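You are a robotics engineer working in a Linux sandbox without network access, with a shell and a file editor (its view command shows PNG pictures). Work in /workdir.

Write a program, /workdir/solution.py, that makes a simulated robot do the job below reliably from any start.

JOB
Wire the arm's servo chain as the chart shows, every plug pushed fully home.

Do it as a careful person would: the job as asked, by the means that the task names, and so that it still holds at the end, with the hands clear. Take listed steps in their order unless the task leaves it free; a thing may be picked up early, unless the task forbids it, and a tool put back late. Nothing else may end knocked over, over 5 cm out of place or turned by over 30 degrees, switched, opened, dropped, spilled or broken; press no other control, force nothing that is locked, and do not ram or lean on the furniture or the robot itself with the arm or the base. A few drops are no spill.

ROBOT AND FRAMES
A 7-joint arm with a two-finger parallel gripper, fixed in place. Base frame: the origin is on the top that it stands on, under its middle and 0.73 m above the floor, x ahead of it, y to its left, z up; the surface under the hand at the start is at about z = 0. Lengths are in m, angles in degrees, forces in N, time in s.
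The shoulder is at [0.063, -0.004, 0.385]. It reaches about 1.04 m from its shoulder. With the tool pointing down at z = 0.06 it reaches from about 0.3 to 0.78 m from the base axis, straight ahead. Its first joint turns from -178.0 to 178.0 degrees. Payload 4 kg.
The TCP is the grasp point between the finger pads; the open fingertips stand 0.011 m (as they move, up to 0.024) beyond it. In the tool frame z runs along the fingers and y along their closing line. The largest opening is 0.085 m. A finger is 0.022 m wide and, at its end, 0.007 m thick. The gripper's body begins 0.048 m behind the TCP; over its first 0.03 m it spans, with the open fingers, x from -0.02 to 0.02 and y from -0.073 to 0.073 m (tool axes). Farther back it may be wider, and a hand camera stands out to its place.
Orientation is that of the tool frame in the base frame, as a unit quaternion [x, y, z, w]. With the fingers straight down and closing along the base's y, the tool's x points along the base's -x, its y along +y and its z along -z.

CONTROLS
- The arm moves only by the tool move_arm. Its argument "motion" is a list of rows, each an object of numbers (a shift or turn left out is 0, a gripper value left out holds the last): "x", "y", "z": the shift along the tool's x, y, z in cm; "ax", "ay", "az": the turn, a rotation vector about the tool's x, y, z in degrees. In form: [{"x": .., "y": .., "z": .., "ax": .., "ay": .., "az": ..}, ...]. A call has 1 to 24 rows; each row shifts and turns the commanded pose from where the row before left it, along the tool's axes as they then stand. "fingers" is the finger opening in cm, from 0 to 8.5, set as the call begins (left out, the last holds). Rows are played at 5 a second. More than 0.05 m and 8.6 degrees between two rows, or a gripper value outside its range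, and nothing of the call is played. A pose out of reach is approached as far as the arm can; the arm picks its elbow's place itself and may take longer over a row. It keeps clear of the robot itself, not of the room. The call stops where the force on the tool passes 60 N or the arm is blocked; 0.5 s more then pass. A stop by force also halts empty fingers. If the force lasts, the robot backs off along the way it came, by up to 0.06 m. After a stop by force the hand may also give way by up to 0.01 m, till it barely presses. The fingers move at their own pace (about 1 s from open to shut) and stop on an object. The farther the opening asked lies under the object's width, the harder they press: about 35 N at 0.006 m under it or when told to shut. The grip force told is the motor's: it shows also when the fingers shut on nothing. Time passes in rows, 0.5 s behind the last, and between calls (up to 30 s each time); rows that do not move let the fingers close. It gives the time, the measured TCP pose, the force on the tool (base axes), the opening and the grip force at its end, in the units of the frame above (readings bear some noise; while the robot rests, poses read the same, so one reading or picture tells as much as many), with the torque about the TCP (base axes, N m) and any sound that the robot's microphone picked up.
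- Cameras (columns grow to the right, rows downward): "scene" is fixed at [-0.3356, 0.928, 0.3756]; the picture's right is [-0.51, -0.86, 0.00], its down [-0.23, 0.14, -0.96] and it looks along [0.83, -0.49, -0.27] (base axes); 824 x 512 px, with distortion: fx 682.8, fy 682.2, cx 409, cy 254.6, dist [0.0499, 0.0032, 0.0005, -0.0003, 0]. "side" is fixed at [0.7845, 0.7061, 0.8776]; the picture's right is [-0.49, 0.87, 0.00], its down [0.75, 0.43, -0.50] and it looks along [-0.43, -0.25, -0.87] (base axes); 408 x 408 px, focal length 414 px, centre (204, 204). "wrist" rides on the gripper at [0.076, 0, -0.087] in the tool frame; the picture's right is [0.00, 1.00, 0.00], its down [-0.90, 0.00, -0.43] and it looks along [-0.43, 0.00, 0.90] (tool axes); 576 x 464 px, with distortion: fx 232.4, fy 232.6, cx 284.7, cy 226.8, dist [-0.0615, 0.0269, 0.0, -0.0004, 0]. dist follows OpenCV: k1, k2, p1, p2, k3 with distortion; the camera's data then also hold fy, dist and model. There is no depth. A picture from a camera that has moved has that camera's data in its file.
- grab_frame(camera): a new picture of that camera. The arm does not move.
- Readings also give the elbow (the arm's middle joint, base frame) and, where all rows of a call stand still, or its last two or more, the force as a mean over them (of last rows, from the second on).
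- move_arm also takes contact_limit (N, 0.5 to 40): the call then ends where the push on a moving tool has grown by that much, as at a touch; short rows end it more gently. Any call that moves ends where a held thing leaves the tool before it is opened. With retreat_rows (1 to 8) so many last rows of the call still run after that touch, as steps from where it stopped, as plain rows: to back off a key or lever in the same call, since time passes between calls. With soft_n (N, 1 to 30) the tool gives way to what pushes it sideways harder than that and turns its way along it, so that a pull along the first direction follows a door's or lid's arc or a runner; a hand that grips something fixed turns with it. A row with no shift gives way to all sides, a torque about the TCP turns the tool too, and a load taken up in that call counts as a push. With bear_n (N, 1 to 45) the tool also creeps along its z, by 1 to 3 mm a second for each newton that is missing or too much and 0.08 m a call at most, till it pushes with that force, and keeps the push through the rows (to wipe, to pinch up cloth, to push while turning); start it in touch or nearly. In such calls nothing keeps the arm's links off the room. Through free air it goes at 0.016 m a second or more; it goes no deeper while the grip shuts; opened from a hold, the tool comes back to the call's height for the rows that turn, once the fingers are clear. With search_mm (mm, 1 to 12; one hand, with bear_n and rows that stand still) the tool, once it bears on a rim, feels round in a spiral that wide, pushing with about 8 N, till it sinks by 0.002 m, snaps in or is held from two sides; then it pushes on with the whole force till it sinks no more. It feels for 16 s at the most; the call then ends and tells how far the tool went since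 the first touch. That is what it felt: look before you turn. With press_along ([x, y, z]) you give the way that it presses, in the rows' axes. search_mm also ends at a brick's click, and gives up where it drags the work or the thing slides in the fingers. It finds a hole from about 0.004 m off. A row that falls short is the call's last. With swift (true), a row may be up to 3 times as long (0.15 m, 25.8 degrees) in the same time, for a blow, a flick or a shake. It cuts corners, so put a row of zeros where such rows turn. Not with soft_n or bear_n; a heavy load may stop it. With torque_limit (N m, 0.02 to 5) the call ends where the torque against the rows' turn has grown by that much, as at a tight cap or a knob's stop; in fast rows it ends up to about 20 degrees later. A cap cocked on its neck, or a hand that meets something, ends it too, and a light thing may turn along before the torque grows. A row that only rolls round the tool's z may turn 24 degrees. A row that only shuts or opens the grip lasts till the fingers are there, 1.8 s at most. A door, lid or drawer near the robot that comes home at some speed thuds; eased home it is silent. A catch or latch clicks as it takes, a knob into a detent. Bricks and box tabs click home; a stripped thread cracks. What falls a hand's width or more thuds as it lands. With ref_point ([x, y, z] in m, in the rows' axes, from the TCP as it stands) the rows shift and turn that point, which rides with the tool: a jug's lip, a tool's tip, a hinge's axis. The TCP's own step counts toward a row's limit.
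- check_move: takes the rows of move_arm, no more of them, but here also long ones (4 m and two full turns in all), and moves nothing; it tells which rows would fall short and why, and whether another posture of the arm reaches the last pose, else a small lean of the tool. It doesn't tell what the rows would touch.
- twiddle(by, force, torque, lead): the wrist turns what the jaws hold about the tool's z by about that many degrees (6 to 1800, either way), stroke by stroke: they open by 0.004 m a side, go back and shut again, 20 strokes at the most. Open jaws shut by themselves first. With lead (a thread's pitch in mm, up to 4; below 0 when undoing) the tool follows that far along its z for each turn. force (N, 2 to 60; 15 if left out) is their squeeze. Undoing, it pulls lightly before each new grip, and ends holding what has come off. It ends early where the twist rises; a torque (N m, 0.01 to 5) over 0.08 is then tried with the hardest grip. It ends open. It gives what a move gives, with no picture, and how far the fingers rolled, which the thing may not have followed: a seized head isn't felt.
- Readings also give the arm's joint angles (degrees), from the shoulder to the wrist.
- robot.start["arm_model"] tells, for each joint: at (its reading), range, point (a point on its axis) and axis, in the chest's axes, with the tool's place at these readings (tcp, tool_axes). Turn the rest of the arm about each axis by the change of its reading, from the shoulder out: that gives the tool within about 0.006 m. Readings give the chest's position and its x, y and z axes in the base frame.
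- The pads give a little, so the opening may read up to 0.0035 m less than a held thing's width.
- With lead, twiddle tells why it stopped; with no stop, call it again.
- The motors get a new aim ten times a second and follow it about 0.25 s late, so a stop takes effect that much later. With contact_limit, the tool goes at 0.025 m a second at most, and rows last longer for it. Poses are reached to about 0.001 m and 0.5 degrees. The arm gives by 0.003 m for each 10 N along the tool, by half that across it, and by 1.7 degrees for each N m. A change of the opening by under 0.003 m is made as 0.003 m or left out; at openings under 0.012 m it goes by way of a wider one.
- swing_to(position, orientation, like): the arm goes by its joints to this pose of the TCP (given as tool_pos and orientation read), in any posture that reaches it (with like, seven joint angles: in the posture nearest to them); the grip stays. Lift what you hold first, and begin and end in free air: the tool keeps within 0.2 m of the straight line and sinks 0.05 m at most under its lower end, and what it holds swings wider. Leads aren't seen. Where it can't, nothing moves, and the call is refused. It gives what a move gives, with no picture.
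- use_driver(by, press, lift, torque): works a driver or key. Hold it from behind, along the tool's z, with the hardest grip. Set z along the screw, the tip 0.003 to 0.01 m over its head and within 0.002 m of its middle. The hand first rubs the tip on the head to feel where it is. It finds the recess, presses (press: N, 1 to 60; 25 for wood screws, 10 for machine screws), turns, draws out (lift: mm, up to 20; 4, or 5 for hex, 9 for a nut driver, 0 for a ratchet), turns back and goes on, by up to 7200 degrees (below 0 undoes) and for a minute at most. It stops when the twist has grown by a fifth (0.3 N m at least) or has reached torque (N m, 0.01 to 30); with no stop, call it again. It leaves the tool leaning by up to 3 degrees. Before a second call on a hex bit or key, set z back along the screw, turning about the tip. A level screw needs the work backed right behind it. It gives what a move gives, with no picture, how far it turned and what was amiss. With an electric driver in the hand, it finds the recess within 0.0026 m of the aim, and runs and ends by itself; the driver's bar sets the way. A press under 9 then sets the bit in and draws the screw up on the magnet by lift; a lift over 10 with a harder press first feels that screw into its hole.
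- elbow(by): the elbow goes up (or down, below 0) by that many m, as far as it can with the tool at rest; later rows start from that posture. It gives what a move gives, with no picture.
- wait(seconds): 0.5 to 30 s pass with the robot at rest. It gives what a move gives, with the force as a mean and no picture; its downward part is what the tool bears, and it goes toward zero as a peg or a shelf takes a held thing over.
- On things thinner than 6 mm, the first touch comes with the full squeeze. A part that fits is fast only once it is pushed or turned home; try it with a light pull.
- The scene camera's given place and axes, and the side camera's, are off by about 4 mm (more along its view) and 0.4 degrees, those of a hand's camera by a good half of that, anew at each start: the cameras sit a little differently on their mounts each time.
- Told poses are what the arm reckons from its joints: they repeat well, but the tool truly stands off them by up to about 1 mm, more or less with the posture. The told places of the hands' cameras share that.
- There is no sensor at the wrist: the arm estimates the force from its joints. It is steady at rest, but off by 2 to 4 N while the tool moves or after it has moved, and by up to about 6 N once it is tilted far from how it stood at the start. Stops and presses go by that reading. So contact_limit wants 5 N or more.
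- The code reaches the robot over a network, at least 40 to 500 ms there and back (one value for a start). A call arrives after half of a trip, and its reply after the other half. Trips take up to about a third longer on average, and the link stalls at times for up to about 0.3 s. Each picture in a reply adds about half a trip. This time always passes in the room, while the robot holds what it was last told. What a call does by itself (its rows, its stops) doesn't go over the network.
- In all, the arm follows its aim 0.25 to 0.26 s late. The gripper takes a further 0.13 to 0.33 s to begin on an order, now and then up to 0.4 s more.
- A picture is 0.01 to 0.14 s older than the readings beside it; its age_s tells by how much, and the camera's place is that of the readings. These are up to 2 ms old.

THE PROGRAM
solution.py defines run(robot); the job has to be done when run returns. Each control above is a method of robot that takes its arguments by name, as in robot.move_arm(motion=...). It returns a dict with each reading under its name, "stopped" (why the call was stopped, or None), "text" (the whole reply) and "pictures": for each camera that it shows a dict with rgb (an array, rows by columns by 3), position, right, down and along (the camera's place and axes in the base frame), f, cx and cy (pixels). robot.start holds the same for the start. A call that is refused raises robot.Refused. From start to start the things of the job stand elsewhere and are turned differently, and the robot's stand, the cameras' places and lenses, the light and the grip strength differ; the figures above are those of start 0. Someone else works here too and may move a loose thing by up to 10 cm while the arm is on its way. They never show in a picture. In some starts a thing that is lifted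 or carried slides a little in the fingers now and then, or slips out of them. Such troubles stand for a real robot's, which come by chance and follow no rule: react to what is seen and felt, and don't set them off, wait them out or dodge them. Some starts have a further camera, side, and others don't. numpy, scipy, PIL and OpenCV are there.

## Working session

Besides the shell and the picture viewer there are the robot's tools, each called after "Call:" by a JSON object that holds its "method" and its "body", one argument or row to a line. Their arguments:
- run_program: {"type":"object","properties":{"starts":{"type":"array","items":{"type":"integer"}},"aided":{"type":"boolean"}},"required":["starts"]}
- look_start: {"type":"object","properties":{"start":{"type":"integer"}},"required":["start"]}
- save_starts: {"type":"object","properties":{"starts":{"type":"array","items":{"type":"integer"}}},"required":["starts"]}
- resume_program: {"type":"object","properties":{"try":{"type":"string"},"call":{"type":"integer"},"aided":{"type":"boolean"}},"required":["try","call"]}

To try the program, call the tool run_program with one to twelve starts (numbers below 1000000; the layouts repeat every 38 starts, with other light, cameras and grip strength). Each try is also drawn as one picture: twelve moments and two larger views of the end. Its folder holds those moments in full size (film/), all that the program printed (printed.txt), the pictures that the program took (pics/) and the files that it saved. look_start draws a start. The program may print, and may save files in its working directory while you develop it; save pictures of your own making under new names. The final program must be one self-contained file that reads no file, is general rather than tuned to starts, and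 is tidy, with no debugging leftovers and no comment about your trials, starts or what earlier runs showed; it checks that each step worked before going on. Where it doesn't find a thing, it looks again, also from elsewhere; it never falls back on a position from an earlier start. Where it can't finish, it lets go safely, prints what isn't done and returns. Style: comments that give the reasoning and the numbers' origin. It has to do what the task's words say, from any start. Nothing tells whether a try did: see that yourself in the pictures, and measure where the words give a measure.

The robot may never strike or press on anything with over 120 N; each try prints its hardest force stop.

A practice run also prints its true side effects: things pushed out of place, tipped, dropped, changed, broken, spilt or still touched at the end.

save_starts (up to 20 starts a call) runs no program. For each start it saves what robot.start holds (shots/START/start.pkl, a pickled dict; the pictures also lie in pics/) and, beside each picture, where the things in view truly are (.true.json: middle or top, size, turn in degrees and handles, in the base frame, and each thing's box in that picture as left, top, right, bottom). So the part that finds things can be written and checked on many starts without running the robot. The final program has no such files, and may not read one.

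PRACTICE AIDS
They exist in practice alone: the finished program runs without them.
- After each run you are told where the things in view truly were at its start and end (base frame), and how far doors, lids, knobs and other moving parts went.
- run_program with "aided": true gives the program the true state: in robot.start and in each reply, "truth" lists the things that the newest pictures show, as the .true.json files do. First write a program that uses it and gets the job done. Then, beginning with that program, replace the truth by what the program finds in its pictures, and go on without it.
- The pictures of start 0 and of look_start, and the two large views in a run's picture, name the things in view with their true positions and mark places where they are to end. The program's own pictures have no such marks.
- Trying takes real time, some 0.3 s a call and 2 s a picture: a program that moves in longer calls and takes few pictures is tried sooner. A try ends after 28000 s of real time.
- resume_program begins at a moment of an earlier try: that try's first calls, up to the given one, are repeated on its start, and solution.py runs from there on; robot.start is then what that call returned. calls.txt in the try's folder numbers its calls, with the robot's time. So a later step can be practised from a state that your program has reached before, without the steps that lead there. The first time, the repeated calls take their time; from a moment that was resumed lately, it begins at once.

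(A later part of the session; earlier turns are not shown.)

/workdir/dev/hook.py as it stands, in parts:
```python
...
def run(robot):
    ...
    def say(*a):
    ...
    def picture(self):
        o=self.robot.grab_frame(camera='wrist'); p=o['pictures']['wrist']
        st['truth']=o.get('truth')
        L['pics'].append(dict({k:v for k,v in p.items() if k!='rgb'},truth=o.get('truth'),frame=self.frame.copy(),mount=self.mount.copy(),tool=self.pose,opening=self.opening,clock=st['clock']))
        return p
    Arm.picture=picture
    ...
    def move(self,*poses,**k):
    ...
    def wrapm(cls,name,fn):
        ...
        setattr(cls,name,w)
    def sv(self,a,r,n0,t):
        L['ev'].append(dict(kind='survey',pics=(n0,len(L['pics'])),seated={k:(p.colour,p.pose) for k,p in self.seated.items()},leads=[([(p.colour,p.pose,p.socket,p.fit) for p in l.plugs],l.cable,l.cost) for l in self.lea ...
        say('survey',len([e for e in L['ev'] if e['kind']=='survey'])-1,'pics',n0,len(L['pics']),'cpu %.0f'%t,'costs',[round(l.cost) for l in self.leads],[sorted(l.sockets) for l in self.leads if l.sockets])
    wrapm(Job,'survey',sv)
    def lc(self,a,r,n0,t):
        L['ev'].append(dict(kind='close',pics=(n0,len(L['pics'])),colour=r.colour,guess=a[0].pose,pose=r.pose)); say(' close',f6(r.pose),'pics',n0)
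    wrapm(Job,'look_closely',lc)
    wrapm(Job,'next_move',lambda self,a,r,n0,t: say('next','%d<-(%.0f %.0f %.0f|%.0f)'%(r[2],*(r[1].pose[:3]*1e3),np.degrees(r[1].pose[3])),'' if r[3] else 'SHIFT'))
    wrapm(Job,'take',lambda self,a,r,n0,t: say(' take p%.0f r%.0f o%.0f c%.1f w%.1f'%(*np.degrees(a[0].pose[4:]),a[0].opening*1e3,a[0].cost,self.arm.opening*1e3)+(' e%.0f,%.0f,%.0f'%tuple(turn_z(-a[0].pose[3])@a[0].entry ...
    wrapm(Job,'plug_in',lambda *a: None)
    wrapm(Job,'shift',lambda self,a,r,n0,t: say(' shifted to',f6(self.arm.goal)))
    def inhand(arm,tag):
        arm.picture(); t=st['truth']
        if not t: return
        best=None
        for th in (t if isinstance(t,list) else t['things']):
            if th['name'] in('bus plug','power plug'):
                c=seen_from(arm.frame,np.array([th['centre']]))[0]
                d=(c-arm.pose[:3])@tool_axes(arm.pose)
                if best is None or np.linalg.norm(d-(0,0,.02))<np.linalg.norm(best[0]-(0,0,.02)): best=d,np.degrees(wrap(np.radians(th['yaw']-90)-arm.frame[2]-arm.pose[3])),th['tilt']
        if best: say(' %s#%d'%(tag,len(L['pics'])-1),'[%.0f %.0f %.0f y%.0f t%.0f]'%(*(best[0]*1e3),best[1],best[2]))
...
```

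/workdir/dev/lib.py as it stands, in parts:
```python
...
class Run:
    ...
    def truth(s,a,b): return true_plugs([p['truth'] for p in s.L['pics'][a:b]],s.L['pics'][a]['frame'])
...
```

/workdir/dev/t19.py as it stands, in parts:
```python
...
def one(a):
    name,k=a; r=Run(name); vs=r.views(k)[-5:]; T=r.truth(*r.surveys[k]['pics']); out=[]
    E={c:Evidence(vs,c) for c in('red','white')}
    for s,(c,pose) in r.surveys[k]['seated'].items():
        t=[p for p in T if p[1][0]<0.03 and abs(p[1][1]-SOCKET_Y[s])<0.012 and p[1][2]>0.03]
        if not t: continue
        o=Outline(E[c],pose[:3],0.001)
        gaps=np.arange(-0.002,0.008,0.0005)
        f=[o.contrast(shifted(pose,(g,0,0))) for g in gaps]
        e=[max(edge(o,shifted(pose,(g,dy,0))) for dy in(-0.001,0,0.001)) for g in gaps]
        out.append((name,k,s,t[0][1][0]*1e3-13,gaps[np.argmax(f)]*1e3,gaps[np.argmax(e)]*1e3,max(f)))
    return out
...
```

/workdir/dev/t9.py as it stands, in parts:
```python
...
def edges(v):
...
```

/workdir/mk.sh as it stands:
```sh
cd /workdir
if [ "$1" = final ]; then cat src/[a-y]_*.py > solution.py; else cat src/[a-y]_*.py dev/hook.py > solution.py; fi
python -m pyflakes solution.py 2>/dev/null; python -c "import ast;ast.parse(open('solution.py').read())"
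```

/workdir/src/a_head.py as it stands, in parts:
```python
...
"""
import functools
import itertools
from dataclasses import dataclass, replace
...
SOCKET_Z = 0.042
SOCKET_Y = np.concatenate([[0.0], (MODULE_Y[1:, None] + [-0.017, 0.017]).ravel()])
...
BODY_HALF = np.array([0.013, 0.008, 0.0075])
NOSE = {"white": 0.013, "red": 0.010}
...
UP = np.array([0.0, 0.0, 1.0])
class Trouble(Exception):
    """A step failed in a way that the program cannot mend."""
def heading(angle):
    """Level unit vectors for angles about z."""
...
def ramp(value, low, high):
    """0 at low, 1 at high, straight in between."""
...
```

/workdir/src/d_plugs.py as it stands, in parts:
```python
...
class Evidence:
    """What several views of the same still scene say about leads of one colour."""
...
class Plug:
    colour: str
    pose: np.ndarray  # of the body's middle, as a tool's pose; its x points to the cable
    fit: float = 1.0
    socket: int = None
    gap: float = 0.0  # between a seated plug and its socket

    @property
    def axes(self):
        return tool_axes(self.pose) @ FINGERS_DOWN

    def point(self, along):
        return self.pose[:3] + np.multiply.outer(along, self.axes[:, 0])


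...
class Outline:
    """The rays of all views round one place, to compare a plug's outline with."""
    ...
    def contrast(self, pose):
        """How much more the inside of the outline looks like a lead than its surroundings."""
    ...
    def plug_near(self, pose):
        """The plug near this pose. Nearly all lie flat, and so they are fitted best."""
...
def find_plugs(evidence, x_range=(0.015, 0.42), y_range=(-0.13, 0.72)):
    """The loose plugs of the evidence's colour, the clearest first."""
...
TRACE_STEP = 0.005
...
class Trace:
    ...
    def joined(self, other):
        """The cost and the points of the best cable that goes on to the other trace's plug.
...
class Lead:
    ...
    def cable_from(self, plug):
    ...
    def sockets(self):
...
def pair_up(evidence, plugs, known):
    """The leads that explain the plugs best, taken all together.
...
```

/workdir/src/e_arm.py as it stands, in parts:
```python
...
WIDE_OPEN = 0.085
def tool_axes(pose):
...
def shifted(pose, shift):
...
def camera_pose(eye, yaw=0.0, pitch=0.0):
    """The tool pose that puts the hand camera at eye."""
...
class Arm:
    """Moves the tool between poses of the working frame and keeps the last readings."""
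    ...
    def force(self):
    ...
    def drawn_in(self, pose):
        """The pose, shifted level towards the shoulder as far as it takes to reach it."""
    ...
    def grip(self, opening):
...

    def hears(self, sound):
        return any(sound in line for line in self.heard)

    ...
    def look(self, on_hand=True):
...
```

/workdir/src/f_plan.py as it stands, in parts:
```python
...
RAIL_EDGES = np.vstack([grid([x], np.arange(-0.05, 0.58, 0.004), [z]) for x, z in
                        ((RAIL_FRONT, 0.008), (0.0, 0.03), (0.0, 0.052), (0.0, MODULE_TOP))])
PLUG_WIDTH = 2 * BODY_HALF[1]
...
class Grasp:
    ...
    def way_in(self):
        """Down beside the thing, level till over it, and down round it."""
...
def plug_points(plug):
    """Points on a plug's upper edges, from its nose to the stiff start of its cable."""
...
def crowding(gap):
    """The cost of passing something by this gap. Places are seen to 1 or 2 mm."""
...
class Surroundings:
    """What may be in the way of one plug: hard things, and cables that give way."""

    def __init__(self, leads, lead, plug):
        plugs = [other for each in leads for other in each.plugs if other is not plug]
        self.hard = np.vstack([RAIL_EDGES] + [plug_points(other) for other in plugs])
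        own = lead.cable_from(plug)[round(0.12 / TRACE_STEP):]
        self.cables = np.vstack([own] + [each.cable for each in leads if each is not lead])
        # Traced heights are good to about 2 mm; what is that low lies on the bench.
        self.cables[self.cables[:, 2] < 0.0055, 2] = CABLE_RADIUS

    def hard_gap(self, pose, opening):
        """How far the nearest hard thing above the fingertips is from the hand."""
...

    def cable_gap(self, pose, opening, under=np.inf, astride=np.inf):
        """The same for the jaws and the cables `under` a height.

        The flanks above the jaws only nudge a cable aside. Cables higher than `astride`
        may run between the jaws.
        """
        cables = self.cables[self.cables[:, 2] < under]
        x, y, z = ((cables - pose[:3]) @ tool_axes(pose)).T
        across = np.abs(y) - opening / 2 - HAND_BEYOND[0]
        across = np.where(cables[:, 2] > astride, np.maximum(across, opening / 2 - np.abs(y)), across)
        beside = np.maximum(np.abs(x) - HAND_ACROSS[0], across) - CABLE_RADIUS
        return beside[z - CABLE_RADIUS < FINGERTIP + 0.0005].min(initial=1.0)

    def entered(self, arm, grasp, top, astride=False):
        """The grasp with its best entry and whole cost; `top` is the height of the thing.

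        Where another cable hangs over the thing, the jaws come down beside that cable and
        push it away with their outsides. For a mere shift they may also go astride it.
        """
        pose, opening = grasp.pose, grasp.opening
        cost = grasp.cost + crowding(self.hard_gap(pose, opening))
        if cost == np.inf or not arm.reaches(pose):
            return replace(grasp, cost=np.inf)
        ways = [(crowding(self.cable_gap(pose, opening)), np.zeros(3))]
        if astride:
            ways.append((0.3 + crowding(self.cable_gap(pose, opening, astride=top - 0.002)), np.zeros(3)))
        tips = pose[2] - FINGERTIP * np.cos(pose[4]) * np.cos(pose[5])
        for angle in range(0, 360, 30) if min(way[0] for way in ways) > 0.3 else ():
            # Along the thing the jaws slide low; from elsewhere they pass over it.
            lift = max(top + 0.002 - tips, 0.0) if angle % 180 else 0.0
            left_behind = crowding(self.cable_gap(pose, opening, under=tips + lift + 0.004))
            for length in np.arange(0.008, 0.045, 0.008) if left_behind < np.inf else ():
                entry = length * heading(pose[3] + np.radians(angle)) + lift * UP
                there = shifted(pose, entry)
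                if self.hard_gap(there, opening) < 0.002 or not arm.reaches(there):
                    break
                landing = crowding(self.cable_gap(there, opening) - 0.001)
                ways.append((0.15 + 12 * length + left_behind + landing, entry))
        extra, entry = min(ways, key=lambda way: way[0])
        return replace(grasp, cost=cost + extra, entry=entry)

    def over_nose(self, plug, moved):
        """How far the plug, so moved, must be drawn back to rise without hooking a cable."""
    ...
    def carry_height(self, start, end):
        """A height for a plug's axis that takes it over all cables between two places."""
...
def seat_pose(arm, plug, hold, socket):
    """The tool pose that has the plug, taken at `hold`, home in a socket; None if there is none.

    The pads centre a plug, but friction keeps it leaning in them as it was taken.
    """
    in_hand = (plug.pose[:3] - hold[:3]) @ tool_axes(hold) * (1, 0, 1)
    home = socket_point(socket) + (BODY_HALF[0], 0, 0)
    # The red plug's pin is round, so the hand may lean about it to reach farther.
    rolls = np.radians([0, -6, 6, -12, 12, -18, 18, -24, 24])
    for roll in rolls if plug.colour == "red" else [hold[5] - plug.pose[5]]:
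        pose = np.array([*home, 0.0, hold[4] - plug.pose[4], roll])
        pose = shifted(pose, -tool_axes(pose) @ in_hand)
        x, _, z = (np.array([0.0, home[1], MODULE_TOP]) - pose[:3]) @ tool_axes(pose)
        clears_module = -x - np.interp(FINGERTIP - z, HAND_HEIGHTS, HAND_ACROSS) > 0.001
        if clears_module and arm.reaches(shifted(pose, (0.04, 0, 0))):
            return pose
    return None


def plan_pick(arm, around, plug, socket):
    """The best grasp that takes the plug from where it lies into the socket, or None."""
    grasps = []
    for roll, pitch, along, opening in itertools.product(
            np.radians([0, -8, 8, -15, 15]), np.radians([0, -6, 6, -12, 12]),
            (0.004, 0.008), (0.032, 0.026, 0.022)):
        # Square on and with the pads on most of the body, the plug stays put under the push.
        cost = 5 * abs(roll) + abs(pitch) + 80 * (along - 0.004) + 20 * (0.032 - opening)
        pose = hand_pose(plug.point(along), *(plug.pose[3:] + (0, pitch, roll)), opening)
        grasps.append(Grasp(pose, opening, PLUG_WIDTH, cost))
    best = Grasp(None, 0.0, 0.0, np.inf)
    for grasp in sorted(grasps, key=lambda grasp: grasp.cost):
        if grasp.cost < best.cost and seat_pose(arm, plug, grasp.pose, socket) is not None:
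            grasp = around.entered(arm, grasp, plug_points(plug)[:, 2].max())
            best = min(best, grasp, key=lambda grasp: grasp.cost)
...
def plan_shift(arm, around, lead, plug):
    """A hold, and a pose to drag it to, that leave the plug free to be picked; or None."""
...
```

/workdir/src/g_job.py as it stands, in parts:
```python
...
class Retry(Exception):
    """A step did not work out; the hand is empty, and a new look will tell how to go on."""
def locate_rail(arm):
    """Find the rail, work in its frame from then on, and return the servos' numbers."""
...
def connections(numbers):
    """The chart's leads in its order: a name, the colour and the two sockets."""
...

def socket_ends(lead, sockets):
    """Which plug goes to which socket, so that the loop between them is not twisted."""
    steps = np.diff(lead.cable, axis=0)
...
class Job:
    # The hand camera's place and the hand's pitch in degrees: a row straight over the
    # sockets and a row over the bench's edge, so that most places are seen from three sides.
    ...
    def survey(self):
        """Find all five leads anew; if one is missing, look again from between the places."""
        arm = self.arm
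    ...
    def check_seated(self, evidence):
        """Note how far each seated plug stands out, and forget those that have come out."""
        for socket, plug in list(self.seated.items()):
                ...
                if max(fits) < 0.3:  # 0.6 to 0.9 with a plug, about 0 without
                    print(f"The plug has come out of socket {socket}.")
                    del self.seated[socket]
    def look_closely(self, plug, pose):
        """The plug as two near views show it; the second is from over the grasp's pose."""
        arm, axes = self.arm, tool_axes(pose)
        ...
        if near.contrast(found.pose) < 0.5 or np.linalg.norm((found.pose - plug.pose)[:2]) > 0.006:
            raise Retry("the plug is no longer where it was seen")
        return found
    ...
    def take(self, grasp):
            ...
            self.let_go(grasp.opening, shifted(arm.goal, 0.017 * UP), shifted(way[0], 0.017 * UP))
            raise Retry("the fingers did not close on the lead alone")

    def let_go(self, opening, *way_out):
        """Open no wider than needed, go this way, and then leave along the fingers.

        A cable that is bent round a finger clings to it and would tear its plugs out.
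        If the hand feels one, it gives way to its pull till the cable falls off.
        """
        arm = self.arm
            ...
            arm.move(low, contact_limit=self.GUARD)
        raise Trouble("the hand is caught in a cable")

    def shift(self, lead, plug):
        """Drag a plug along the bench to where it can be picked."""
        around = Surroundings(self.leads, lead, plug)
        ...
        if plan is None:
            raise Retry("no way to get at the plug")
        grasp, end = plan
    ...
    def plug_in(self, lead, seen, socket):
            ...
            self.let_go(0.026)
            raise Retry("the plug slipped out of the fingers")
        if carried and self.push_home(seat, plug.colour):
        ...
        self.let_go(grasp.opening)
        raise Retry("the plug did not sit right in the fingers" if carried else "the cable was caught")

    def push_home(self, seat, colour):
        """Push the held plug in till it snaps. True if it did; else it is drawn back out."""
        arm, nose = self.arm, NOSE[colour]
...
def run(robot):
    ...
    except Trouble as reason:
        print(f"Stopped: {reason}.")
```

```bash
cd /workdir; cp -r src dev/src_v14; python - <<'E'
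import re
p='src/f_plan.py'; s=open(p).read()
s=s.replace('''    def __init__(self, leads, lead, plug):
        plugs = [other for each in leads for other in each.plugs if other is not plug]
        self.hard = np.vstack([RAIL_EDGES] + [plug_points(other) for other in plugs])
        own = lead.cable_from(plug)[round(0.12 / TRACE_STEP):]
        self.cables = np.vstack([own] + [each.cable for each in leads if each is not lead])
''','''    def __init__(self, plugs, leads, *own):
        """Without the `own` plugs and the first 0.12 m of cable behind each."""
        self.hard = np.vstack([RAIL_EDGES] + [plug_points(plug) for plug in plugs if plug not in own])
        self.cables = np.empty((0, 3))
        for lead in leads:
            first, last = (round(0.12 / TRACE_STEP) * (plug in own) for plug in lead.plugs)
            self.cables = np.vstack([self.cables, lead.cable[first:len(lead.cable) - last]])
''')
s=s.replace('''    def cable_gap(self, pose, opening, under=np.inf, astride=np.inf):
        """The same for the jaws and the cables `under` a height.
''','''    def cable_gap(self, pose, opening, over=-np.inf, under=np.inf, astride=np.inf):
        """The same for the jaws and the cables that are `over` and `under` two heights.
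''')
s=s.replace("cables = self.cables[self.cables[:, 2] < under]","cables = self.cables[(over < self.cables[:, 2]) & (self.cables[:, 2] < under)]")
s=s.replace('''        ways = [(crowding(self.cable_gap(pose, opening)), np.zeros(3))]
''','''        ways = [(crowding(self.cable_gap(pose, opening)), np.zeros(3)),
                # A cable that is only just off the bench gives way under a fingertip.
                (0.7 + crowding(self.cable_gap(pose, opening, over=0.010)), np.zeros(3))]
''')
s=s.replace('''    """The tool pose that has the plug, taken at `hold`, home in a socket; None if there is none.

    The pads centre a plug, but friction keeps it leaning in them as it was taken.
    """''','''    """The tool pose that has the plug, taken at `hold`, home in a socket; None if there is none.

    The pads centre a plug and square it, but its pitch stays as it was taken.
    """''')
s=s.replace('''rolls if plug.colour == "red" else [hold[5] - plug.pose[5]]:''','''rolls if plug.colour == "red" else [0.0]:''')
s=s.replace('''    grasps = []
    for roll, pitch, along, opening in itertools.product(
            np.radians([0, -8, 8, -15, 15]), np.radians([0, -6, 6, -12, 12]),
            (0.004, 0.008), (0.032, 0.026, 0.022)):
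        # Square on and with the pads on most of the body, the plug stays put under the push.
        cost = 5 * abs(roll) + abs(pitch) + 80 * (along - 0.004) + 20 * (0.032 - opening)
''','''    grasps = []
    rolls = [0, -8, 8, -15, 15] if plug.colour == "red" else [0]  # a keyed plug must lie square
    for roll, pitch, along, opening in itertools.product(
            np.radians(rolls), np.radians([0, -6, 6, -12, 12]),
            (0.004, 0.001, 0.008), (0.032, 0.026, 0.022)):
        # Square on and with the pads on most of the body, the plug stays put under the push.
        cost = 5 * abs(roll) + abs(pitch) + 150 * abs(along - 0.004) + 20 * (0.032 - opening)
''')
s=s.replace("(0.004, 0.001, 0.008)","(0.004, 0.008)").replace("150 * abs(along - 0.004)","200 * (along - 0.004)")
open(p,'w').write(s)

p='src/d_plugs.py'; s=open(p).read()
s=s.replace('''    socket: int = None
    gap: float = 0.0  # between a seated plug and its socket
''','''    socket: int = None
''')
open(p,'w').write(s)
E
cat > /tmp/newjob.py <<'E'
def socket_ends(lead, sockets):
    """Which plug goes to which socket, so that the loop between them is not twisted."""
    steps = np.diff(lead.cable, axis=0)
    angles = np.unwrap(np.arctan2(steps[:, 1], steps[:, 0]))
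    # From the first socket along the rail, a loop turns left by half a turn.
    leftwards = angles[-1] - angles[0] + 3 * (lead.plugs[1].pose[1] - lead.plugs[0].pose[1])
    return list(zip(lead.plugs, sorted(sockets, reverse=bool(leftwards < 0))))


def left_behind(mate, socket):
    """How a plug will lie once the other end of its lead is in this socket.

    It slides a little towards the rail and turns its tail to the top of the loop.
    """
    x, y = 0.85 * mate.pose[0], mate.pose[1]
    yaw = np.arctan2(0.6 * (SOCKET_Y[socket] - y), max(0.17 - x, 0.01))
    return Plug(mate.colour, np.array([x, y, BODY_HALF[2], yaw, 0, 0]))


@dataclass
class Seat:
    """A plug that has snapped into its socket."""
    plug: Plug
    hold: np.ndarray  # the tool's pose that pushed it home
    gap: float = 0.0  # by how much it seems to stand out
    # A plug that is home seems to stand out by up to 1.5 mm, an unlatched one by 2.5 or more.
    allowed: float = 0.002


class Job:
    # The hand camera's place and the hand's pitch in degrees: a row straight over the
    # sockets and a row over the bench's edge, so that most places are seen from three sides.
    SURVEY = [(0.05, 0.04, 0.30, -10), (0.24, 0.13, 0.32, -3), (0.05, 0.26, 0.30, -10),
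              (0.24, 0.39, 0.32, -3), (0.05, 0.48, 0.30, -10)]
    GUARD = 8  # N: above the force reading's drift, and about what pulls a plug out
    NARROW = 0.026  # an opening that fits between the plugs of neighbouring sockets

    def __init__(self, arm, chart):
        self.arm, self.chart = arm, chart
        self.partner = {a: b for _, _, pair in chart for a, b in (pair, pair[::-1])}
        self.seats = {}  # by socket, in the order that they were filled
        self.joined = set()  # sockets that were seen to have one cable with their partner
        self.plugs, self.leads, self.views = [], [], []  # as of the last survey
        self.tries = collections.Counter()  # by socket

    # -- looking

    def survey(self):
        """Find all five leads anew; if one is missing, look again from between the places."""
        arm = self.arm
        for offset in ((0, 0, 0), (0.06, 0.09, -0.06), (0.03, -0.10, -0.03)):
            views = []
            for *eye, pitch in self.SURVEY if arm.goal[1] < 0.26 else self.SURVEY[::-1]:
                pose = arm.drawn_in(camera_pose(np.add(eye, offset), 0.0, np.radians(pitch)))
                arm.move(pose, fingers=WIDE_OPEN)
                views.append(arm.look())
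            plugs, leads = [], []
            for colour in ("red", "white"):
                evidence = Evidence(views, colour)
                self.check_seats(evidence)
                found = [seat.plug for seat in self.seats.values() if seat.plug.colour == colour]
                found += [plug for plug in find_plugs(evidence)
                          if all(np.linalg.norm(plug.pose[:3] - other.pose[:3]) > 0.02 for other in found)]
                plugs += found
                leads += pair_up(evidence, found, self.leads)
            if len(leads) == len(self.chart) and not self.mismatched(leads):
                break
        self.plugs, self.leads, self.views = plugs, leads, views
        self.joined &= set(self.seats)
        self.joined.update(*(pair for _, _, pair in self.chart
                             if any(lead.sockets == set(pair) for lead in leads)))

    def check_seats(self, evidence):
        """Note how far each seated plug stands out, and forget those that have come out."""
        for socket, seat in list(self.seats.items()):
            plug = seat.plug
            if plug.colour == evidence.colour:
                # Skew to the plug, so that no row of rays lies along one of its edges.
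                outline = Outline(evidence, plug.pose[:3], 0.0007)
                gaps = np.arange(0.0, NOSE[plug.colour], 0.0005)
                fits = [outline.contrast(shifted(plug.pose, (gap, 0, 0))) for gap in gaps]
                seat.gap = gaps[np.argmax(fits)]
                if max(fits) < 0.3:  # 0.6 to 0.9 with a plug, about 0 without
                    print(f"The plug has come out of socket {socket}.")
                    del self.seats[socket]

    def mismatched(self, leads):
        """The later of two sockets that should be joined but hold two different leads, or None."""
        halves = [lead.sockets for lead in leads]
        for socket in reversed(self.seats):
            if {socket} in halves and {self.partner[socket]} in halves:
                return self.seats[socket]
        return None

    def around(self, *own):
        return Surroundings(self.plugs, self.leads, *own)

    def look_closely(self, plug, pose):
        """The plug as two near views show it; the second is from over the grasp's pose."""
        arm, axes = self.arm, tool_axes(pose)
        over = shifted(pose, -0.085 * axes[:, 2])  # the open fingers stay above the modules
        aside = min((shifted(over, 0.06 * side * axes[:, 1] + 0.015 * UP) for side in (-1, 1)), key=arm.overreach)
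        views = []
        for place in (aside, over):
            arm.move(arm.drawn_in(place))
            views.append(arm.look())
        near, both = (Outline(Evidence(some, plug.colour), plug.pose[:3], 0.001)
                      for some in (views, views + self.views))
        found = both.plug_near(plug.pose)
        if near.contrast(found.pose) < 0.5 or np.linalg.norm((found.pose - plug.pose)[:2]) > 0.006:
            raise Retry("the plug is no longer where it was seen")
        return found

    # -- handling

    def take(self, grasp):
        arm, way = self.arm, grasp.way_in
        back = -tool_axes(grasp.pose)[:, 2]
        arm.move(shifted(way[0], 0.075 * back), fingers=grasp.opening, rest=2)
        landed = arm.move(*way, contact_limit=10)
        if landed:
            arm.grip(0.0)
        if not landed or not grasp.width - 0.0035 < arm.opening < grasp.width + 0.003:
            self.let_go(grasp.opening, shifted(arm.goal, 0.017 * UP), shifted(way[0], 0.017 * UP))
            raise Retry("the fingers did not close on the lead alone")

    def let_go(self, opening, *way_out):
        """Open no wider than needed, go this way, and then leave along the fingers.

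        A cable that is bent round a finger clings to it and would tear its plugs out.
        If the hand feels one, it gives way to its pull till the cable falls off.
        """
        arm = self.arm
        arm.grip(opening)
        arm.move(*way_out, contact_limit=self.GUARD)
        low = arm.goal
        for _ in range(4):
            idle = arm.force
            if arm.move(shifted(low, (low[2] - 0.19) * tool_axes(low)[:, 2]), contact_limit=self.GUARD):
                return
            pull = (arm.force - idle) * (1, 1, 0)
            low = shifted(low, 0.03 * pull / max(np.linalg.norm(pull), 1.0))
            low[[0, 2]] = np.maximum(low[[0, 2]], (0.05, 0.05))
            arm.move(low, contact_limit=self.GUARD)
        raise Trouble("the hand is caught in a cable")

    def shift(self, lead, plug):
        """Drag a plug along the bench to where it can be picked."""
        around = self.around(plug)
        plan = plan_shift(self.arm, around, lead, plug)
        if plan is None:
            raise Retry("no way to get at the plug")
        grasp, end = plan
        self.look_closely(plug, grasp.pose)
        self.take(grasp)
        self.arm.move(shifted(grasp.pose, 0.002 * UP), shifted(end, 0.002 * UP), contact_limit=self.GUARD)
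        # A plug that its cable turns back may jam between jaws that open only a little.
        roomy = [opening for opening in (0.038, 0.048) if around.hard_gap(end, opening) > 0]
        # Back the same way, just over the plug, so that any cable pushed along lies slack again.
        way_back = [self.arm.goal, grasp.pose, grasp.way_in[0]]
        self.let_go(max([grasp.opening] + roomy), *(shifted(pose, 0.017 * UP) for pose in way_back))

    def plug_in(self, lead, seen, socket):
        """Take a loose plug to a socket and push it home; if it is hemmed in, only shift it."""
        arm, around = self.arm, self.around(seen)
        grasp = plan_pick(arm, around, seen, socket)
        if grasp is not None:
            plug = self.look_closely(seen, grasp.pose)
            grasp = plan_pick(arm, around, plug, socket)
        if grasp is None:
            self.shift(lead, seen)
            return
        seat = seat_pose(arm, plug, grasp.pose, socket)
        self.take(grasp)
        # The plug lies in the hand as the hand really stood, but centred between the pads.
        missed = (arm.pose - grasp.pose)[:3] @ tool_axes(grasp.pose) * (1, 0, 1)
        seat = shifted(seat, tool_axes(seat) @ missed)
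        # Out as the jaws came in, but never nose first, and back from under any cable.
        tail = heading(plug.pose[3])
        out = grasp.entry - min(grasp.entry @ tail, 0.0) * tail
        free = arm.drawn_in(shifted(grasp.pose, out + around.over_nose(plug, out) * tail + 0.001 * UP))
        front = shifted(seat, (NOSE[plug.colour] + 0.012, 0, 0))
        rise = around.carry_height(free, front)
        way = [grasp.way_in[1], shifted(grasp.pose, out), free,
               shifted(free, max(rise - plug.pose[2] - out[2], 0) * UP),
               shifted(front, (rise - SOCKET_Z) * UP), front]
        carried = arm.move(*way, contact_limit=self.GUARD)
        if arm.opening < 0.01:
            self.let_go(self.NARROW)
            raise Retry("the plug slipped out of the fingers")
        if carried and self.push_home(seat, plug.colour):
            pose = np.array([BODY_HALF[0], SOCKET_Y[socket], SOCKET_Z, 0, 0, seat[5]])
            self.seats[socket] = Seat(Plug(plug.colour, pose, socket=socket), seat)
            self.let_go(self.NARROW)
            return
        # Lay it back where it was, to take it afresh.
        above = arm.goal.copy()
        above[2] = max(above[2], way[3][2])
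        arm.move(above, way[3], shifted(free, -out[2] * UP), contact_limit=self.GUARD)
        self.let_go(grasp.opening)
        raise Retry("the plug did not sit right in the fingers" if carried else "the cable was caught")

    def push_home(self, seat, colour):
        """Push the held plug in till it snaps. True if it did; else it is drawn back out."""
        arm, nose = self.arm, NOSE[colour]
        # The socket takes a nose that is up to 2 mm off. A plug that slides in the fingers
        # mostly sinks, so higher aims come first.
        for dy, dz in ((0, 0), (0, 0.003), (0, -0.003), (0.002, 0), (-0.002, 0), (0, 0.006)):
            aim = shifted(seat, (0, dy, dz))
            before = shifted(aim, (nose + 0.005, 0, 0))
            arm.move(before, step=0.01)
            aim[1:3] += (arm.goal - arm.pose)[1:3]
            outcome = self.press(aim, nose)
            if outcome == "home":
                return True
            arm.move(before, step=0.008)
            if outcome == "stuck":
                break
        return False

    def press(self, seat, gap):
        """Push ever harder over this gap to the seat, and ease off again.

        The plug ends "home", "blocked" at the socket's rim, or "stuck" inside it.
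        """
        arm, outcome = self.arm, "stuck"
        idle = arm.force[0]
        goal = shifted(seat, (gap, 0, 0))
        # Plugs snap at 17 to 30 N; from about 33 N on they slide back between the pads.
        for wanted in (13, 18, 23, 27, 30, 33):
            # The arm gives 0.7 mm and tips by 0.09 degrees for each N.
            goal[0] -= 0.0007 * max(wanted - (arm.force[0] - idle), 2)
            goal[4] = seat[4] + np.radians(0.09) * wanted * (wanted > 13)
            arm.move(goal.copy(), step=0.004, pressing=True)
            to_go = arm.pose[0] - seat[0]
            if arm.hears("snap"):
                outcome = "home"
            elif arm.force[0] - idle > 13 and to_go > max(gap, 0.01) - 0.0022:
                outcome = "blocked"
            if outcome != "stuck" or to_go < -0.003:
                break
        arm.move(shifted(seat, (to_go, 0, 0)), step=0.005, pressing=True)
        return outcome

    def take_seated(self, seat):
        """Hold a plug that is in its socket."""
        hold = Grasp(shifted(seat.hold, (seat.gap, 0, 0)), self.NARROW, PLUG_WIDTH, 0.0)
        grasp = self.around(seat.plug).entered(self.arm, hold, SOCKET_Z + BODY_HALF[2])
        if grasp.cost == np.inf:
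            grasp = replace(hold, entry=np.zeros(3))  # the touch stops the hand if there is no room
        self.arm.move(shifted(grasp.pose, 0.12 * UP))
        self.take(grasp)

    def push_again(self, seat):
        """Push a plug that seems to stand out."""
        self.take_seated(seat)
        if self.press(seat.hold, seat.gap) != "home":
            # No snap under the full force: if it stays as it is, it was home already.
            seat.allowed = min(seat.gap + 0.001, 0.004)
        self.let_go(self.NARROW)

    def pull_out(self, seat):
        """Draw a plug out of its socket and lay it down in front."""
        self.take_seated(seat)
        out = shifted(self.arm.goal, (0.04, 0, 0))
        self.arm.move(out, step=0.008)
        del self.seats[seat.plug.socket]
        self.arm.move(shifted(out, (0.02, 0, BODY_HALF[2] + 0.003 - SOCKET_Z)), contact_limit=self.GUARD)
        self.let_go(self.NARROW)

    # -- deciding

    def open_ends(self):
        """For each lead that is not wired yet: it, and its loose plugs with their sockets."""
        for lead in self.leads:
            if len(lead.sockets) == 1:
                seated, loose = sorted(lead.plugs, key=lambda plug: plug.socket is None)
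                if self.partner[seated.socket] not in self.seats:
                    yield lead, [(loose, self.partner[seated.socket])]
        for colour in NOSE:
            leads = [lead for lead in self.leads if lead.plugs[0].colour == colour and not lead.sockets]
            pairs = [pair for _, kind, pair in self.chart if kind == colour and self.seats.keys().isdisjoint(pair)]
            # The white leads are all alike, so each goes to the sockets that it lies nearest to.
            ways = np.subtract.outer([sum(plug.pose[1] for plug in lead.plugs) for lead in leads],
                                     [SOCKET_Y[list(pair)].sum() for pair in pairs])
            for i, j in zip(*optimize.linear_sum_assignment(ways ** 2)):
                yield leads[i], socket_ends(leads[i], pairs[j])

    def next_move(self):
        """The lead, plug and socket to go on with.

        The chart says what is joined to what, not when. So a begun lead is finished, and
        of the others one comes first whose loop will not lie over loose plugs.
        """
        def effort(plug, socket, *own):
            grasp = plan_pick(self.arm, self.around(*own), plug, socket)
            return 2.0 if grasp is None else min(grasp.cost, 2.0)

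        choices = []
        for lead, ends in self.open_ends():
            others = np.array([plug.pose[1] for other in self.leads for plug in other.plugs
                               if other is not lead and plug.socket is None])
            for (plug, socket), (mate, last) in zip(ends, ends[::-1]):
                low, high = sorted(SOCKET_Y[[socket, self.partner[socket]]])
                # The jaws need 30 mm beside a plug.
                cost = ramp(np.minimum(others - low, high - others), -0.03, 0.01).sum()
                cost += 0.3 * effort(plug, socket, plug) + 0.4 * self.tries[socket]
                if mate is plug:
                    cost -= 2.0
                else:
                    # The end with farther to go pulls its mate along and does not push it.
                    cost += 0.3 * effort(left_behind(mate, socket), last, plug, mate)
                    cost -= abs(mate.pose[1] - SOCKET_Y[socket])
                choices.append((cost, lead, plug, socket))
        if not choices:
            raise Retry("a lead was not found")
        return min(choices, key=lambda choice: choice[0])[1:]

    def faults(self):
        """What is not as the chart shows, in words."""
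        faults = []
        for name, _, pair in self.chart:
            if not self.seats.keys() >= set(pair):
                faults.append(f"{name} is not plugged in")
            elif any(self.seats[socket].gap > self.seats[socket].allowed for socket in pair):
                faults.append(f"a plug of {name} is not fully home")
            elif not self.joined >= set(pair):
                faults.append(f"the cable of {name} could not be followed from end to end")
        return faults

    def step(self):
        """Mend what has come loose or is wrong, or else see to the next plug."""
        proud = [seat for seat in self.seats.values() if seat.gap > seat.allowed]
        wrong = self.mismatched(self.leads)
        if proud:
            self.push_again(proud[0])
        elif wrong is not None:
            self.pull_out(wrong)
        else:
            lead, plug, socket = self.next_move()
            self.tries[socket] += 1
            # After two failures the same grasp is unlikely to do better: change how it lies.
            if self.tries[socket] % 3 == 0:
                self.shift(lead, plug)
            else:
                self.plug_in(lead, plug, socket)

    def work(self):
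        self.survey()
        for _ in range(40):  # ten plugs, and room for three times as many setbacks
            if not self.faults():
                break
            try:
                self.step()
            except Retry as reason:
                print(f"Looking again: {reason}.")
            self.survey()


def run(robot):
    arm, job = Arm(robot), None
    try:
        job = Job(arm, connections(locate_rail(arm)))
        job.work()
    except (Trouble, robot.Refused) as reason:
        print(f"Stopped: {reason}.")
        arm.withdraw()
    faults = job.faults() if job else ["nothing is wired"]
    print("Not done: " + "; ".join(faults) + "." if faults else "The chain is wired, all plugs home.")
E
python - <<'E'
p='/workdir/src/g_job.py'; s=open(p).read()
s=s[:s.index('def socket_ends')]+open('/tmp/newjob.py').read()
open(p,'w').write(s)
p='/workdir/src/a_head.py'; s=open(p).read()
s=s.replace("import functools\n","import collections\nimport functools\n")
open(p,'w').write(s)
p='/workdir/src/e_arm.py'; s=open(p).read()
s=s.replace('''    def hears(self''','''    def withdraw(self):
        """Let go of anything held and rise, gently, to above the modules."""
        self.goal = self.pose
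        self.grip(max(self.opening, 0.026))
        self.move(shifted(self.goal, max(0.19 - self.goal[2], 0.0) * UP), contact_limit=10)

    def hears(self''')
open(p,'w').write(s)
p='/workdir/dev/hook.py'; s=open(p).read()
s=s.replace("seated={k:(p.colour,p.pose) for k,p in self.seated.items()}","seated={k:(p.plug.colour,p.plug.pose) for k,p in self.seats.items()},holds={k:p.hold for k,p in self.seats.items()},chart=self.chart")
s=s.replace("[sorted(l.sockets) for l in self.leads if l.sockets])","[sorted(l.sockets) for l in self.leads if l.sockets],'gaps',[round(p.gap*1e3,1) for p in self.seats.values()])\n        if len(L['pics'])-n0>5: say(' re%d'%((len(L['pics'])-n0)//5-1)+('' if len(self.leads)==5 else 'L%d'%len(self.leads)))")
s=s.replace(",'' if r[3] else 'SHIFT'))","))")
s=s.replace("    wrapm(Job,'plug_in',lambda *a: None)\n","    wrapm(Job,'plug_in',lambda *a: None)\n    wrapm(Job,'push_again',lambda self,a,*r: say(' AGAIN%d g%.1f'%(a[0].plug.socket,a[0].gap*1e3)))\n    wrapm(Job,'pull_out',lambda self,a,*r: say(' PULLED%d'%a[0].plug.socket))\n")
s=s.replace("        st['truth']=o.get('truth')\n","        st['truth']=o.get('truth')\n        if 'heard' in o['text']: say(' !pic',[l for l in o['text'].splitlines() if 'heard' in l])\n")
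open(p,'w').write(s)
E
cd /workdir; sh mk.sh; cp runs/014_start1/log.pkl /tmp/l.pkl; sed -i 's/o=Outline(E\[c\],pose\[:3\],0.001)/o=Outline(E[c],pose[:3],0.0007)/' dev/t19.py; cd dev; OMP_NUM_THREADS=1 python t19.py 014_start1 014_start3 012_start28 | cut -d'|' -f1,2,4 | awk '$2==1||$2==5||$2==3||$2==0'
```

```text
014_start1 0 true 0 0 0 0 0 0 0 0 0 | con -1.5 0.5 0.5 0.5 0.5 0.5 0.5 0.5 0.5 | min 0.89
014_start1 1 true 0 0 0 0 0 0 0 0 0 | con 0.5 0.5 1.0 0.5 0.5 0.5 0.5 0.5 0.5 | min 0.93
014_start1 3 true 1 1 1 | con 0.0 0.0 0.0 | min 0.88
014_start1 5 true 1 1 1 4 4 4 4 4 | con 0.0 0.0 0.0 1.5 3.0 3.0 3.0 3.0 | min 0.61
014_start3 0 true -1 -1 -1 -1 -1 -1 -1 | con 0.5 0.5 0.5 0.5 0.5 0.5 0.5 | min 0.90
014_start3 1 true -1 -1 -1 -1 -1 -1 -1 | con 2.0 1.5 1.5 1.5 1.5 1.5 1.0 | min 0.88
014_start3 3 true -2 -2 -2 -1 -1 | con 0.0 2.0 0.0 0.0 0.5 | min 0.84
014_start3 5 true -2 5 -2 -2 -2 | con 0.0 7.0 0.0 0.0 0.0 | min 0.65
012_start28 0 true 1 1 1 1 1 | con 0.5 0.0 0.0 0.0 0.0 | min 0.91
012_start28 1 true 0 0 1 1 1 1 | con 0.5 1.0 2.0 1.5 1.5 1.5 | min 0.92
012_start28 3 true 0 0 0 0 | con 0.0 0.0 0.0 0.0 | min 0.84
012_start28 5 true 0 0 0 0 0 | con 0.0 0.0 0.0 0.0 0.0 | min 0.91
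```

```bash
cd /workdir; python - <<'E'
p='src/g_job.py'; s=open(p).read()
s=s.replace('''    gap: float = 0.0  # by how much it seems to stand out
    # A plug that is home seems to stand out by up to 1.5 mm, an unlatched one by 2.5 or more.
    allowed: float = 0.002
''','''    gap: float = 0.0  # by how much it seems to stand out
    fit: float = 1.0  # how well it matches a plug that is square in the socket
    # An unlatched plug stands out by 3 mm and often askew; gaps are seen to 1.5 mm.
    most_gap: float = 0.002
    least_fit: float = 0.72

    @property
    def looks_home(self):
        return self.gap <= self.most_gap and self.fit >= self.least_fit
''')
s=s.replace('''                # Skew to the plug, so that no row of rays lies along one of its edges.
''','')
s=s.replace('''                seat.gap = gaps[np.argmax(fits)]
                if max(fits) < 0.3:''','''                seat.gap, seat.fit = gaps[np.argmax(fits)], max(fits)
                if seat.fit < 0.3:''')
s=s.replace('''            seat.allowed = min(seat.gap + 0.001, 0.004)
''','''            seat.most_gap = np.clip(seat.gap + 0.001, 0.002, 0.0035)
            seat.least_fit = min(seat.fit - 0.1, seat.least_fit)
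''')
s=s.replace("elif any(self.seats[socket].gap > self.seats[socket].allowed for socket in pair):","elif not all(self.seats[socket].looks_home for socket in pair):")
s=s.replace("if seat.gap > seat.allowed]","if not seat.looks_home]")
open(p,'w').write(s)
p='dev/hook.py'; s=open(p).read()
s=s.replace("[round(p.gap*1e3,1) for p in self.seats.values()]","' '.join('%d:%.1f/%.2f'%(k,p.gap*1e3,p.fit) for k,p in self.seats.items())")
open(p,'w').write(s)
E
sh mk.sh
cat > dev/ev.py <<'E'
# end state of aided runs from the truth in the last survey
from lib import *
for n in sys.argv[1:]:
    r=Run(n); e=r.surveys[-1]; T=r.truth(*e['pics']); o=[]
    for s in range(10):
        t=[p for p in T if p[1][0]<0.03 and abs(p[1][1]-SOCKET_Y[s])<0.012 and p[1][2]>0.03]
        o.append('%.0f'%(t[0][1][0]*1e3-13)+('' if abs(t[0][2])<0.05 and abs(t[0][3]-90)<3 else '(y%.0f t%.0f)'%(np.degrees(t[0][2]),t[0][3])) if t else '--')
    print(n,'%ds'%r.L['pics'][-1]['clock'],len(r.surveys),'surveys |',' '.join(o),'|',open(r.d+'/printed.txt').read().strip().splitlines()[-1][:100])
E
```

```text
(no output)
```

Call:
{"method": "run_program", "body": {
  "starts": [1,2,3,5],
  "aided": true
}}

```text
start 1: the program ran to its end; ended at 661 s after 294 calls; force stops 0; side effects: none; picture: runs/015_start1/film.png
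truly, at the start (base frame, m): power lead middle [0.605, 0.489, 0.003]; power plug middle [0.575, 0.387, 0.008], turned 150.0 degrees; power plug middle [0.533, 0.411, 0.008], turned 150.0 degrees; bus lead middle [0.439, 0.51, 0.004]; bus plug middle [0.476, 0.409, 0.008], turned -175.0 degrees; bus plug middle [0.426, 0.404, 0.008], turned -171.0 degrees; bus lead middle [0.396, 0.521, 0.004]; bus plug middle [0.37, 0.416, 0.008], turned 151.0 degrees; bus plug middle [0.327, 0.44, 0.008], turned 160.0 degrees; bus lead middle [0.168, 0.523, 0.003]; bus plug middle [0.244, 0.446, 0.008], turned -148.0 degrees; bus plug middle [0.203, 0.421, 0.008], turned -148.0 degrees; bus lead middle [0.08, 0.553, 0.003]; bus plug middle [0.112, 0.451, 0.008], turned -176.0 degrees; bus plug middle [0.064, 0.447, 0.008], turned -176.0 degrees; ballast slug middle [-0.135, 0.395, 0.015], turned 90.0 degrees
truly, at the end (base frame, m): power lead middle [0.55, 0.427, 0.022]; power plug middle [0.595, 0.327, 0.042], turned -180.0 degrees; power plug middle [0.507, 0.327, 0.042], turned -180.0 degrees; bus lead middle [0.379, 0.42, 0.027]; bus plug middle [0.473, 0.326, 0.042], turned -180.0 degrees; bus plug middle [0.297, 0.326, 0.042], turned 180.0 degrees; bus lead middle [0.319, 0.41, 0.026]; bus plug middle [0.399, 0.326, 0.042], turned -180.0 degrees; bus plug middle [0.263, 0.326, 0.042], turned -180.0 degrees; bus lead middle [0.28, 0.42, 0.022]; bus plug middle [0.365, 0.326, 0.042], turned -180.0 degrees; bus plug middle [0.195, 0.326, 0.042], turned 180.0 degrees; bus lead middle [0.127, 0.428, 0.022]; bus plug middle [0.161, 0.326, 0.042], turned -180.0 degrees; bus plug middle [0.093, 0.326, 0.042], turned -180.0 degrees; control board middle [-0.11, 0.305, 0.005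], turned -177.0 degrees
The chain is wired, all plugs home.

start 2: the program ran to its end; ended at 3741 s after 1248 calls; force stops 0; side effects: none; picture: runs/015_start2/film.png
truly, at the start (base frame, m): power lead middle [0.62, -0.047, 0.003]; power plug middle [0.519, -0.014, 0.008], turned 59.0 degrees; power plug middle [0.544, 0.027, 0.008], turned 59.0 degrees; bus lead middle [0.667, 0.115, 0.003]; bus plug middle [0.562, 0.136, 0.008], turned 66.0 degrees; bus plug middle [0.581, 0.18, 0.008], turned 66.0 degrees; bus lead middle [0.614, 0.325, 0.004]; bus plug middle [0.513, 0.277, 0.008], turned 107.0 degrees; bus plug middle [0.513, 0.319, 0.008], turned 108.0 degrees; bus lead middle [0.587, 0.385, 0.004]; bus plug middle [0.479, 0.392, 0.008], turned 76.0 degrees; bus plug middle [0.493, 0.432, 0.008], turned 76.0 degrees; bus lead middle [0.659, 0.593, 0.003]; bus plug middle [0.591, 0.509, 0.008], turned 128.0 degrees; bus plug middle [0.562, 0.547, 0.008], turned 128.0 degrees; wiring chart middle [0.246, 0.181, 0.133], turned 88.0 degrees
truly, at the end (base frame, m): power lead middle [0.527, 0.049, 0.022]; power plug middle [0.427, 0.005, 0.042], turned 90.0 degrees; power plug middle [0.427, 0.093, 0.042], turned 90.0 degrees; bus lead middle [0.52, 0.215, 0.024]; bus plug middle [0.426, 0.127, 0.042], turned 90.0 degrees; bus plug middle [0.426, 0.303, 0.042], turned 90.0 degrees; bus lead middle [0.524, 0.273, 0.022]; bus plug middle [0.425, 0.201, 0.042], turned 90.0 degrees; bus plug middle [0.426, 0.337, 0.042], turned 90.0 degrees; bus lead middle [0.537, 0.366, 0.023]; bus plug middle [0.533, 0.428, 0.008], turned -147.0 degrees; bus plug middle [0.427, 0.405, 0.042], turned 90.0 degrees; bus lead middle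 [0.659, 0.593, 0.003]; bus plug middle [0.591, 0.509, 0.008], turned 128.0 degrees; bus plug middle [0.562, 0.547, 0.008], turned 128.0 degrees; wiring chart middle [0.246, 0.181, 0.133], turned 88.0 degrees
Looking again: the plug did not sit right in the fingers.
Looking again: a lead was not found.
Looking again: a lead was not found.
Looking again: a lead was not found.
Looking again: the plug did not sit right in the fingers.
Looking again: a lead was not found.
Looking again: a lead was not found.
Looking again: a lead was not found.
Looking again: a lead was not found.
Looking again: no way to get at the plug.
Looking again: a lead was not found.
Looking again: a lead was not found.
Looking again: no way to get at the plug.
Looking again: a lead was not found.
Looking again: a lead was not found.
Looking again: a lead was not found.
Looking again: a lead was not found.
Looking again: a lead was not found.
Looking again: a lead was not found.
Looking again: a lead was not found.
Looking again: a lead was not found.
Looking again: a lead was not found.
Looking again: a lead was not found.
Looking again: a lead was not found.
Not done: 2 OUT to 3 IN is not plugged in; 3 OUT to 4 IN is not plugged in.

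start 3: the program ran to its end; ended at 692 s after 314 calls; force stops 0; side effects: none; picture: runs/015_start3/film.png
truly, at the start (base frame, m): power lead middle [0.697, -0.078, 0.003]; power plug middle [0.592, -0.067, 0.008], turned 71.0 degrees; power plug middle [0.607, -0.022, 0.008], turned 71.0 degrees; bus lead middle [0.675, 0.035, 0.003]; bus plug middle [0.572, 0.063, 0.008], turned 62.0 degrees; bus plug middle [0.594, 0.105, 0.008], turned 62.0 degrees; bus lead middle [0.569, 0.157, 0.003]; bus plug middle [0.462, 0.16, 0.008], turned 75.0 degrees; bus plug middle [0.474, 0.206, 0.008], turned 75.0 degrees; bus lead middle [0.578, 0.354, 0.003]; bus plug middle [0.497, 0.284, 0.008], turned 118.0 degrees; bus plug middle [0.474, 0.326, 0.008], turned 118.0 degrees; bus lead middle [0.599, 0.431, 0.003]; bus plug middle [0.496, 0.4, 0.008], turned 93.0 degrees; bus plug middle [0.493, 0.448, 0.008], turned 93.0 degrees; wiring chart middle [0.239, 0.264, 0.133], turned 86.0 degrees
truly, at the end (base frame, m): power lead middle [0.527, -0.052, 0.022]; power plug middle [0.427, -0.095, 0.042], turned 90.0 degrees; power plug middle [0.427, -0.007, 0.042], turned 89.0 degrees; bus lead middle [0.519, 0.115, 0.022]; bus plug middle [0.425, 0.027, 0.042], turned 90.0 degrees; bus plug middle [0.425, 0.203, 0.042], turned 90.0 degrees; bus lead middle [0.524, 0.17, 0.022]; bus plug middle [0.426, 0.101, 0.042], turned 90.0 degrees; bus plug middle [0.425, 0.237, 0.042], turned 90.0 degrees; bus lead middle [0.521, 0.219, 0.024]; bus plug middle [0.425, 0.135, 0.042], turned 90.0 degrees; bus plug middle [0.425, 0.305, 0.042], turned 90.0 degrees; bus lead middle [0.528, 0.373, 0.022]; bus plug middle [0.426, 0.339, 0.042], turned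 90.0 degrees; bus plug middle [0.425, 0.407, 0.042], turned 90.0 degrees; target cube middle [0.381, -0.29, 0.016], turned 105.0 degrees
Looking again: the fingers did not close on the lead alone.
The chain is wired, all plugs home.

start 5: the program ran to its end; ended at 707 s after 317 calls; force stops 0; side effects: none; picture: runs/015_start5/film.png
truly, at the start (base frame, m): power lead middle [0.648, 0.075, 0.005]; power plug middle [0.592, -0.001, 0.008], turned 124.0 degrees; power plug middle [0.548, 0.019, 0.008], turned 129.0 degrees; bus lead middle [0.63, 0.115, 0.004]; bus plug middle [0.524, 0.135, 0.008], turned 68.0 degrees; bus plug middle [0.545, 0.179, 0.008], turned 69.0 degrees; bus lead middle [0.595, 0.284, 0.003]; bus plug middle [0.488, 0.275, 0.008], turned 82.0 degrees; bus plug middle [0.495, 0.323, 0.008], turned 82.0 degrees; bus lead middle [0.604, 0.413, 0.003]; bus plug middle [0.504, 0.397, 0.008], turned 97.0 degrees; bus plug middle [0.498, 0.445, 0.008], turned 97.0 degrees; bus lead middle [0.71, 0.428, 0.003]; bus plug middle [0.609, 0.465, 0.008], turned 57.0 degrees; bus plug middle [0.635, 0.505, 0.008], turned 57.0 degrees; wiring chart middle [0.239, 0.214, 0.133], turned 95.0 degrees
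truly, at the end (base frame, m): power lead middle [0.527, 0.049, 0.022]; power plug middle [0.427, 0.005, 0.042], turned 90.0 degrees; power plug middle [0.427, 0.093, 0.042], turned 90.0 degrees; bus lead middle [0.52, 0.216, 0.024]; bus plug middle [0.425, 0.127, 0.042], turned 90.0 degrees; bus plug middle [0.426, 0.303, 0.042], turned 90.0 degrees; bus lead middle [0.518, 0.274, 0.023]; bus plug middle [0.426, 0.2, 0.043], turned 88.0 degrees; bus plug middle [0.426, 0.337, 0.042], turned 90.0 degrees; bus lead middle [0.52, 0.313, 0.024]; bus plug middle [0.426, 0.235, 0.042], turned 90.0 degrees; bus plug middle [0.425, 0.405, 0.042], turned 90.0 degrees; bus lead middle [0.528, 0.472, 0.022]; bus plug middle [0.426, 0.439, 0.042], turned 90.0 degrees; bus plug middle [0.425, 0.507, 0.042], turned 90.0 degrees; wiring chart middle [0.239, 0.214, 0.133], turned 95.0 degrees
The chain is wired, all plugs home.
```

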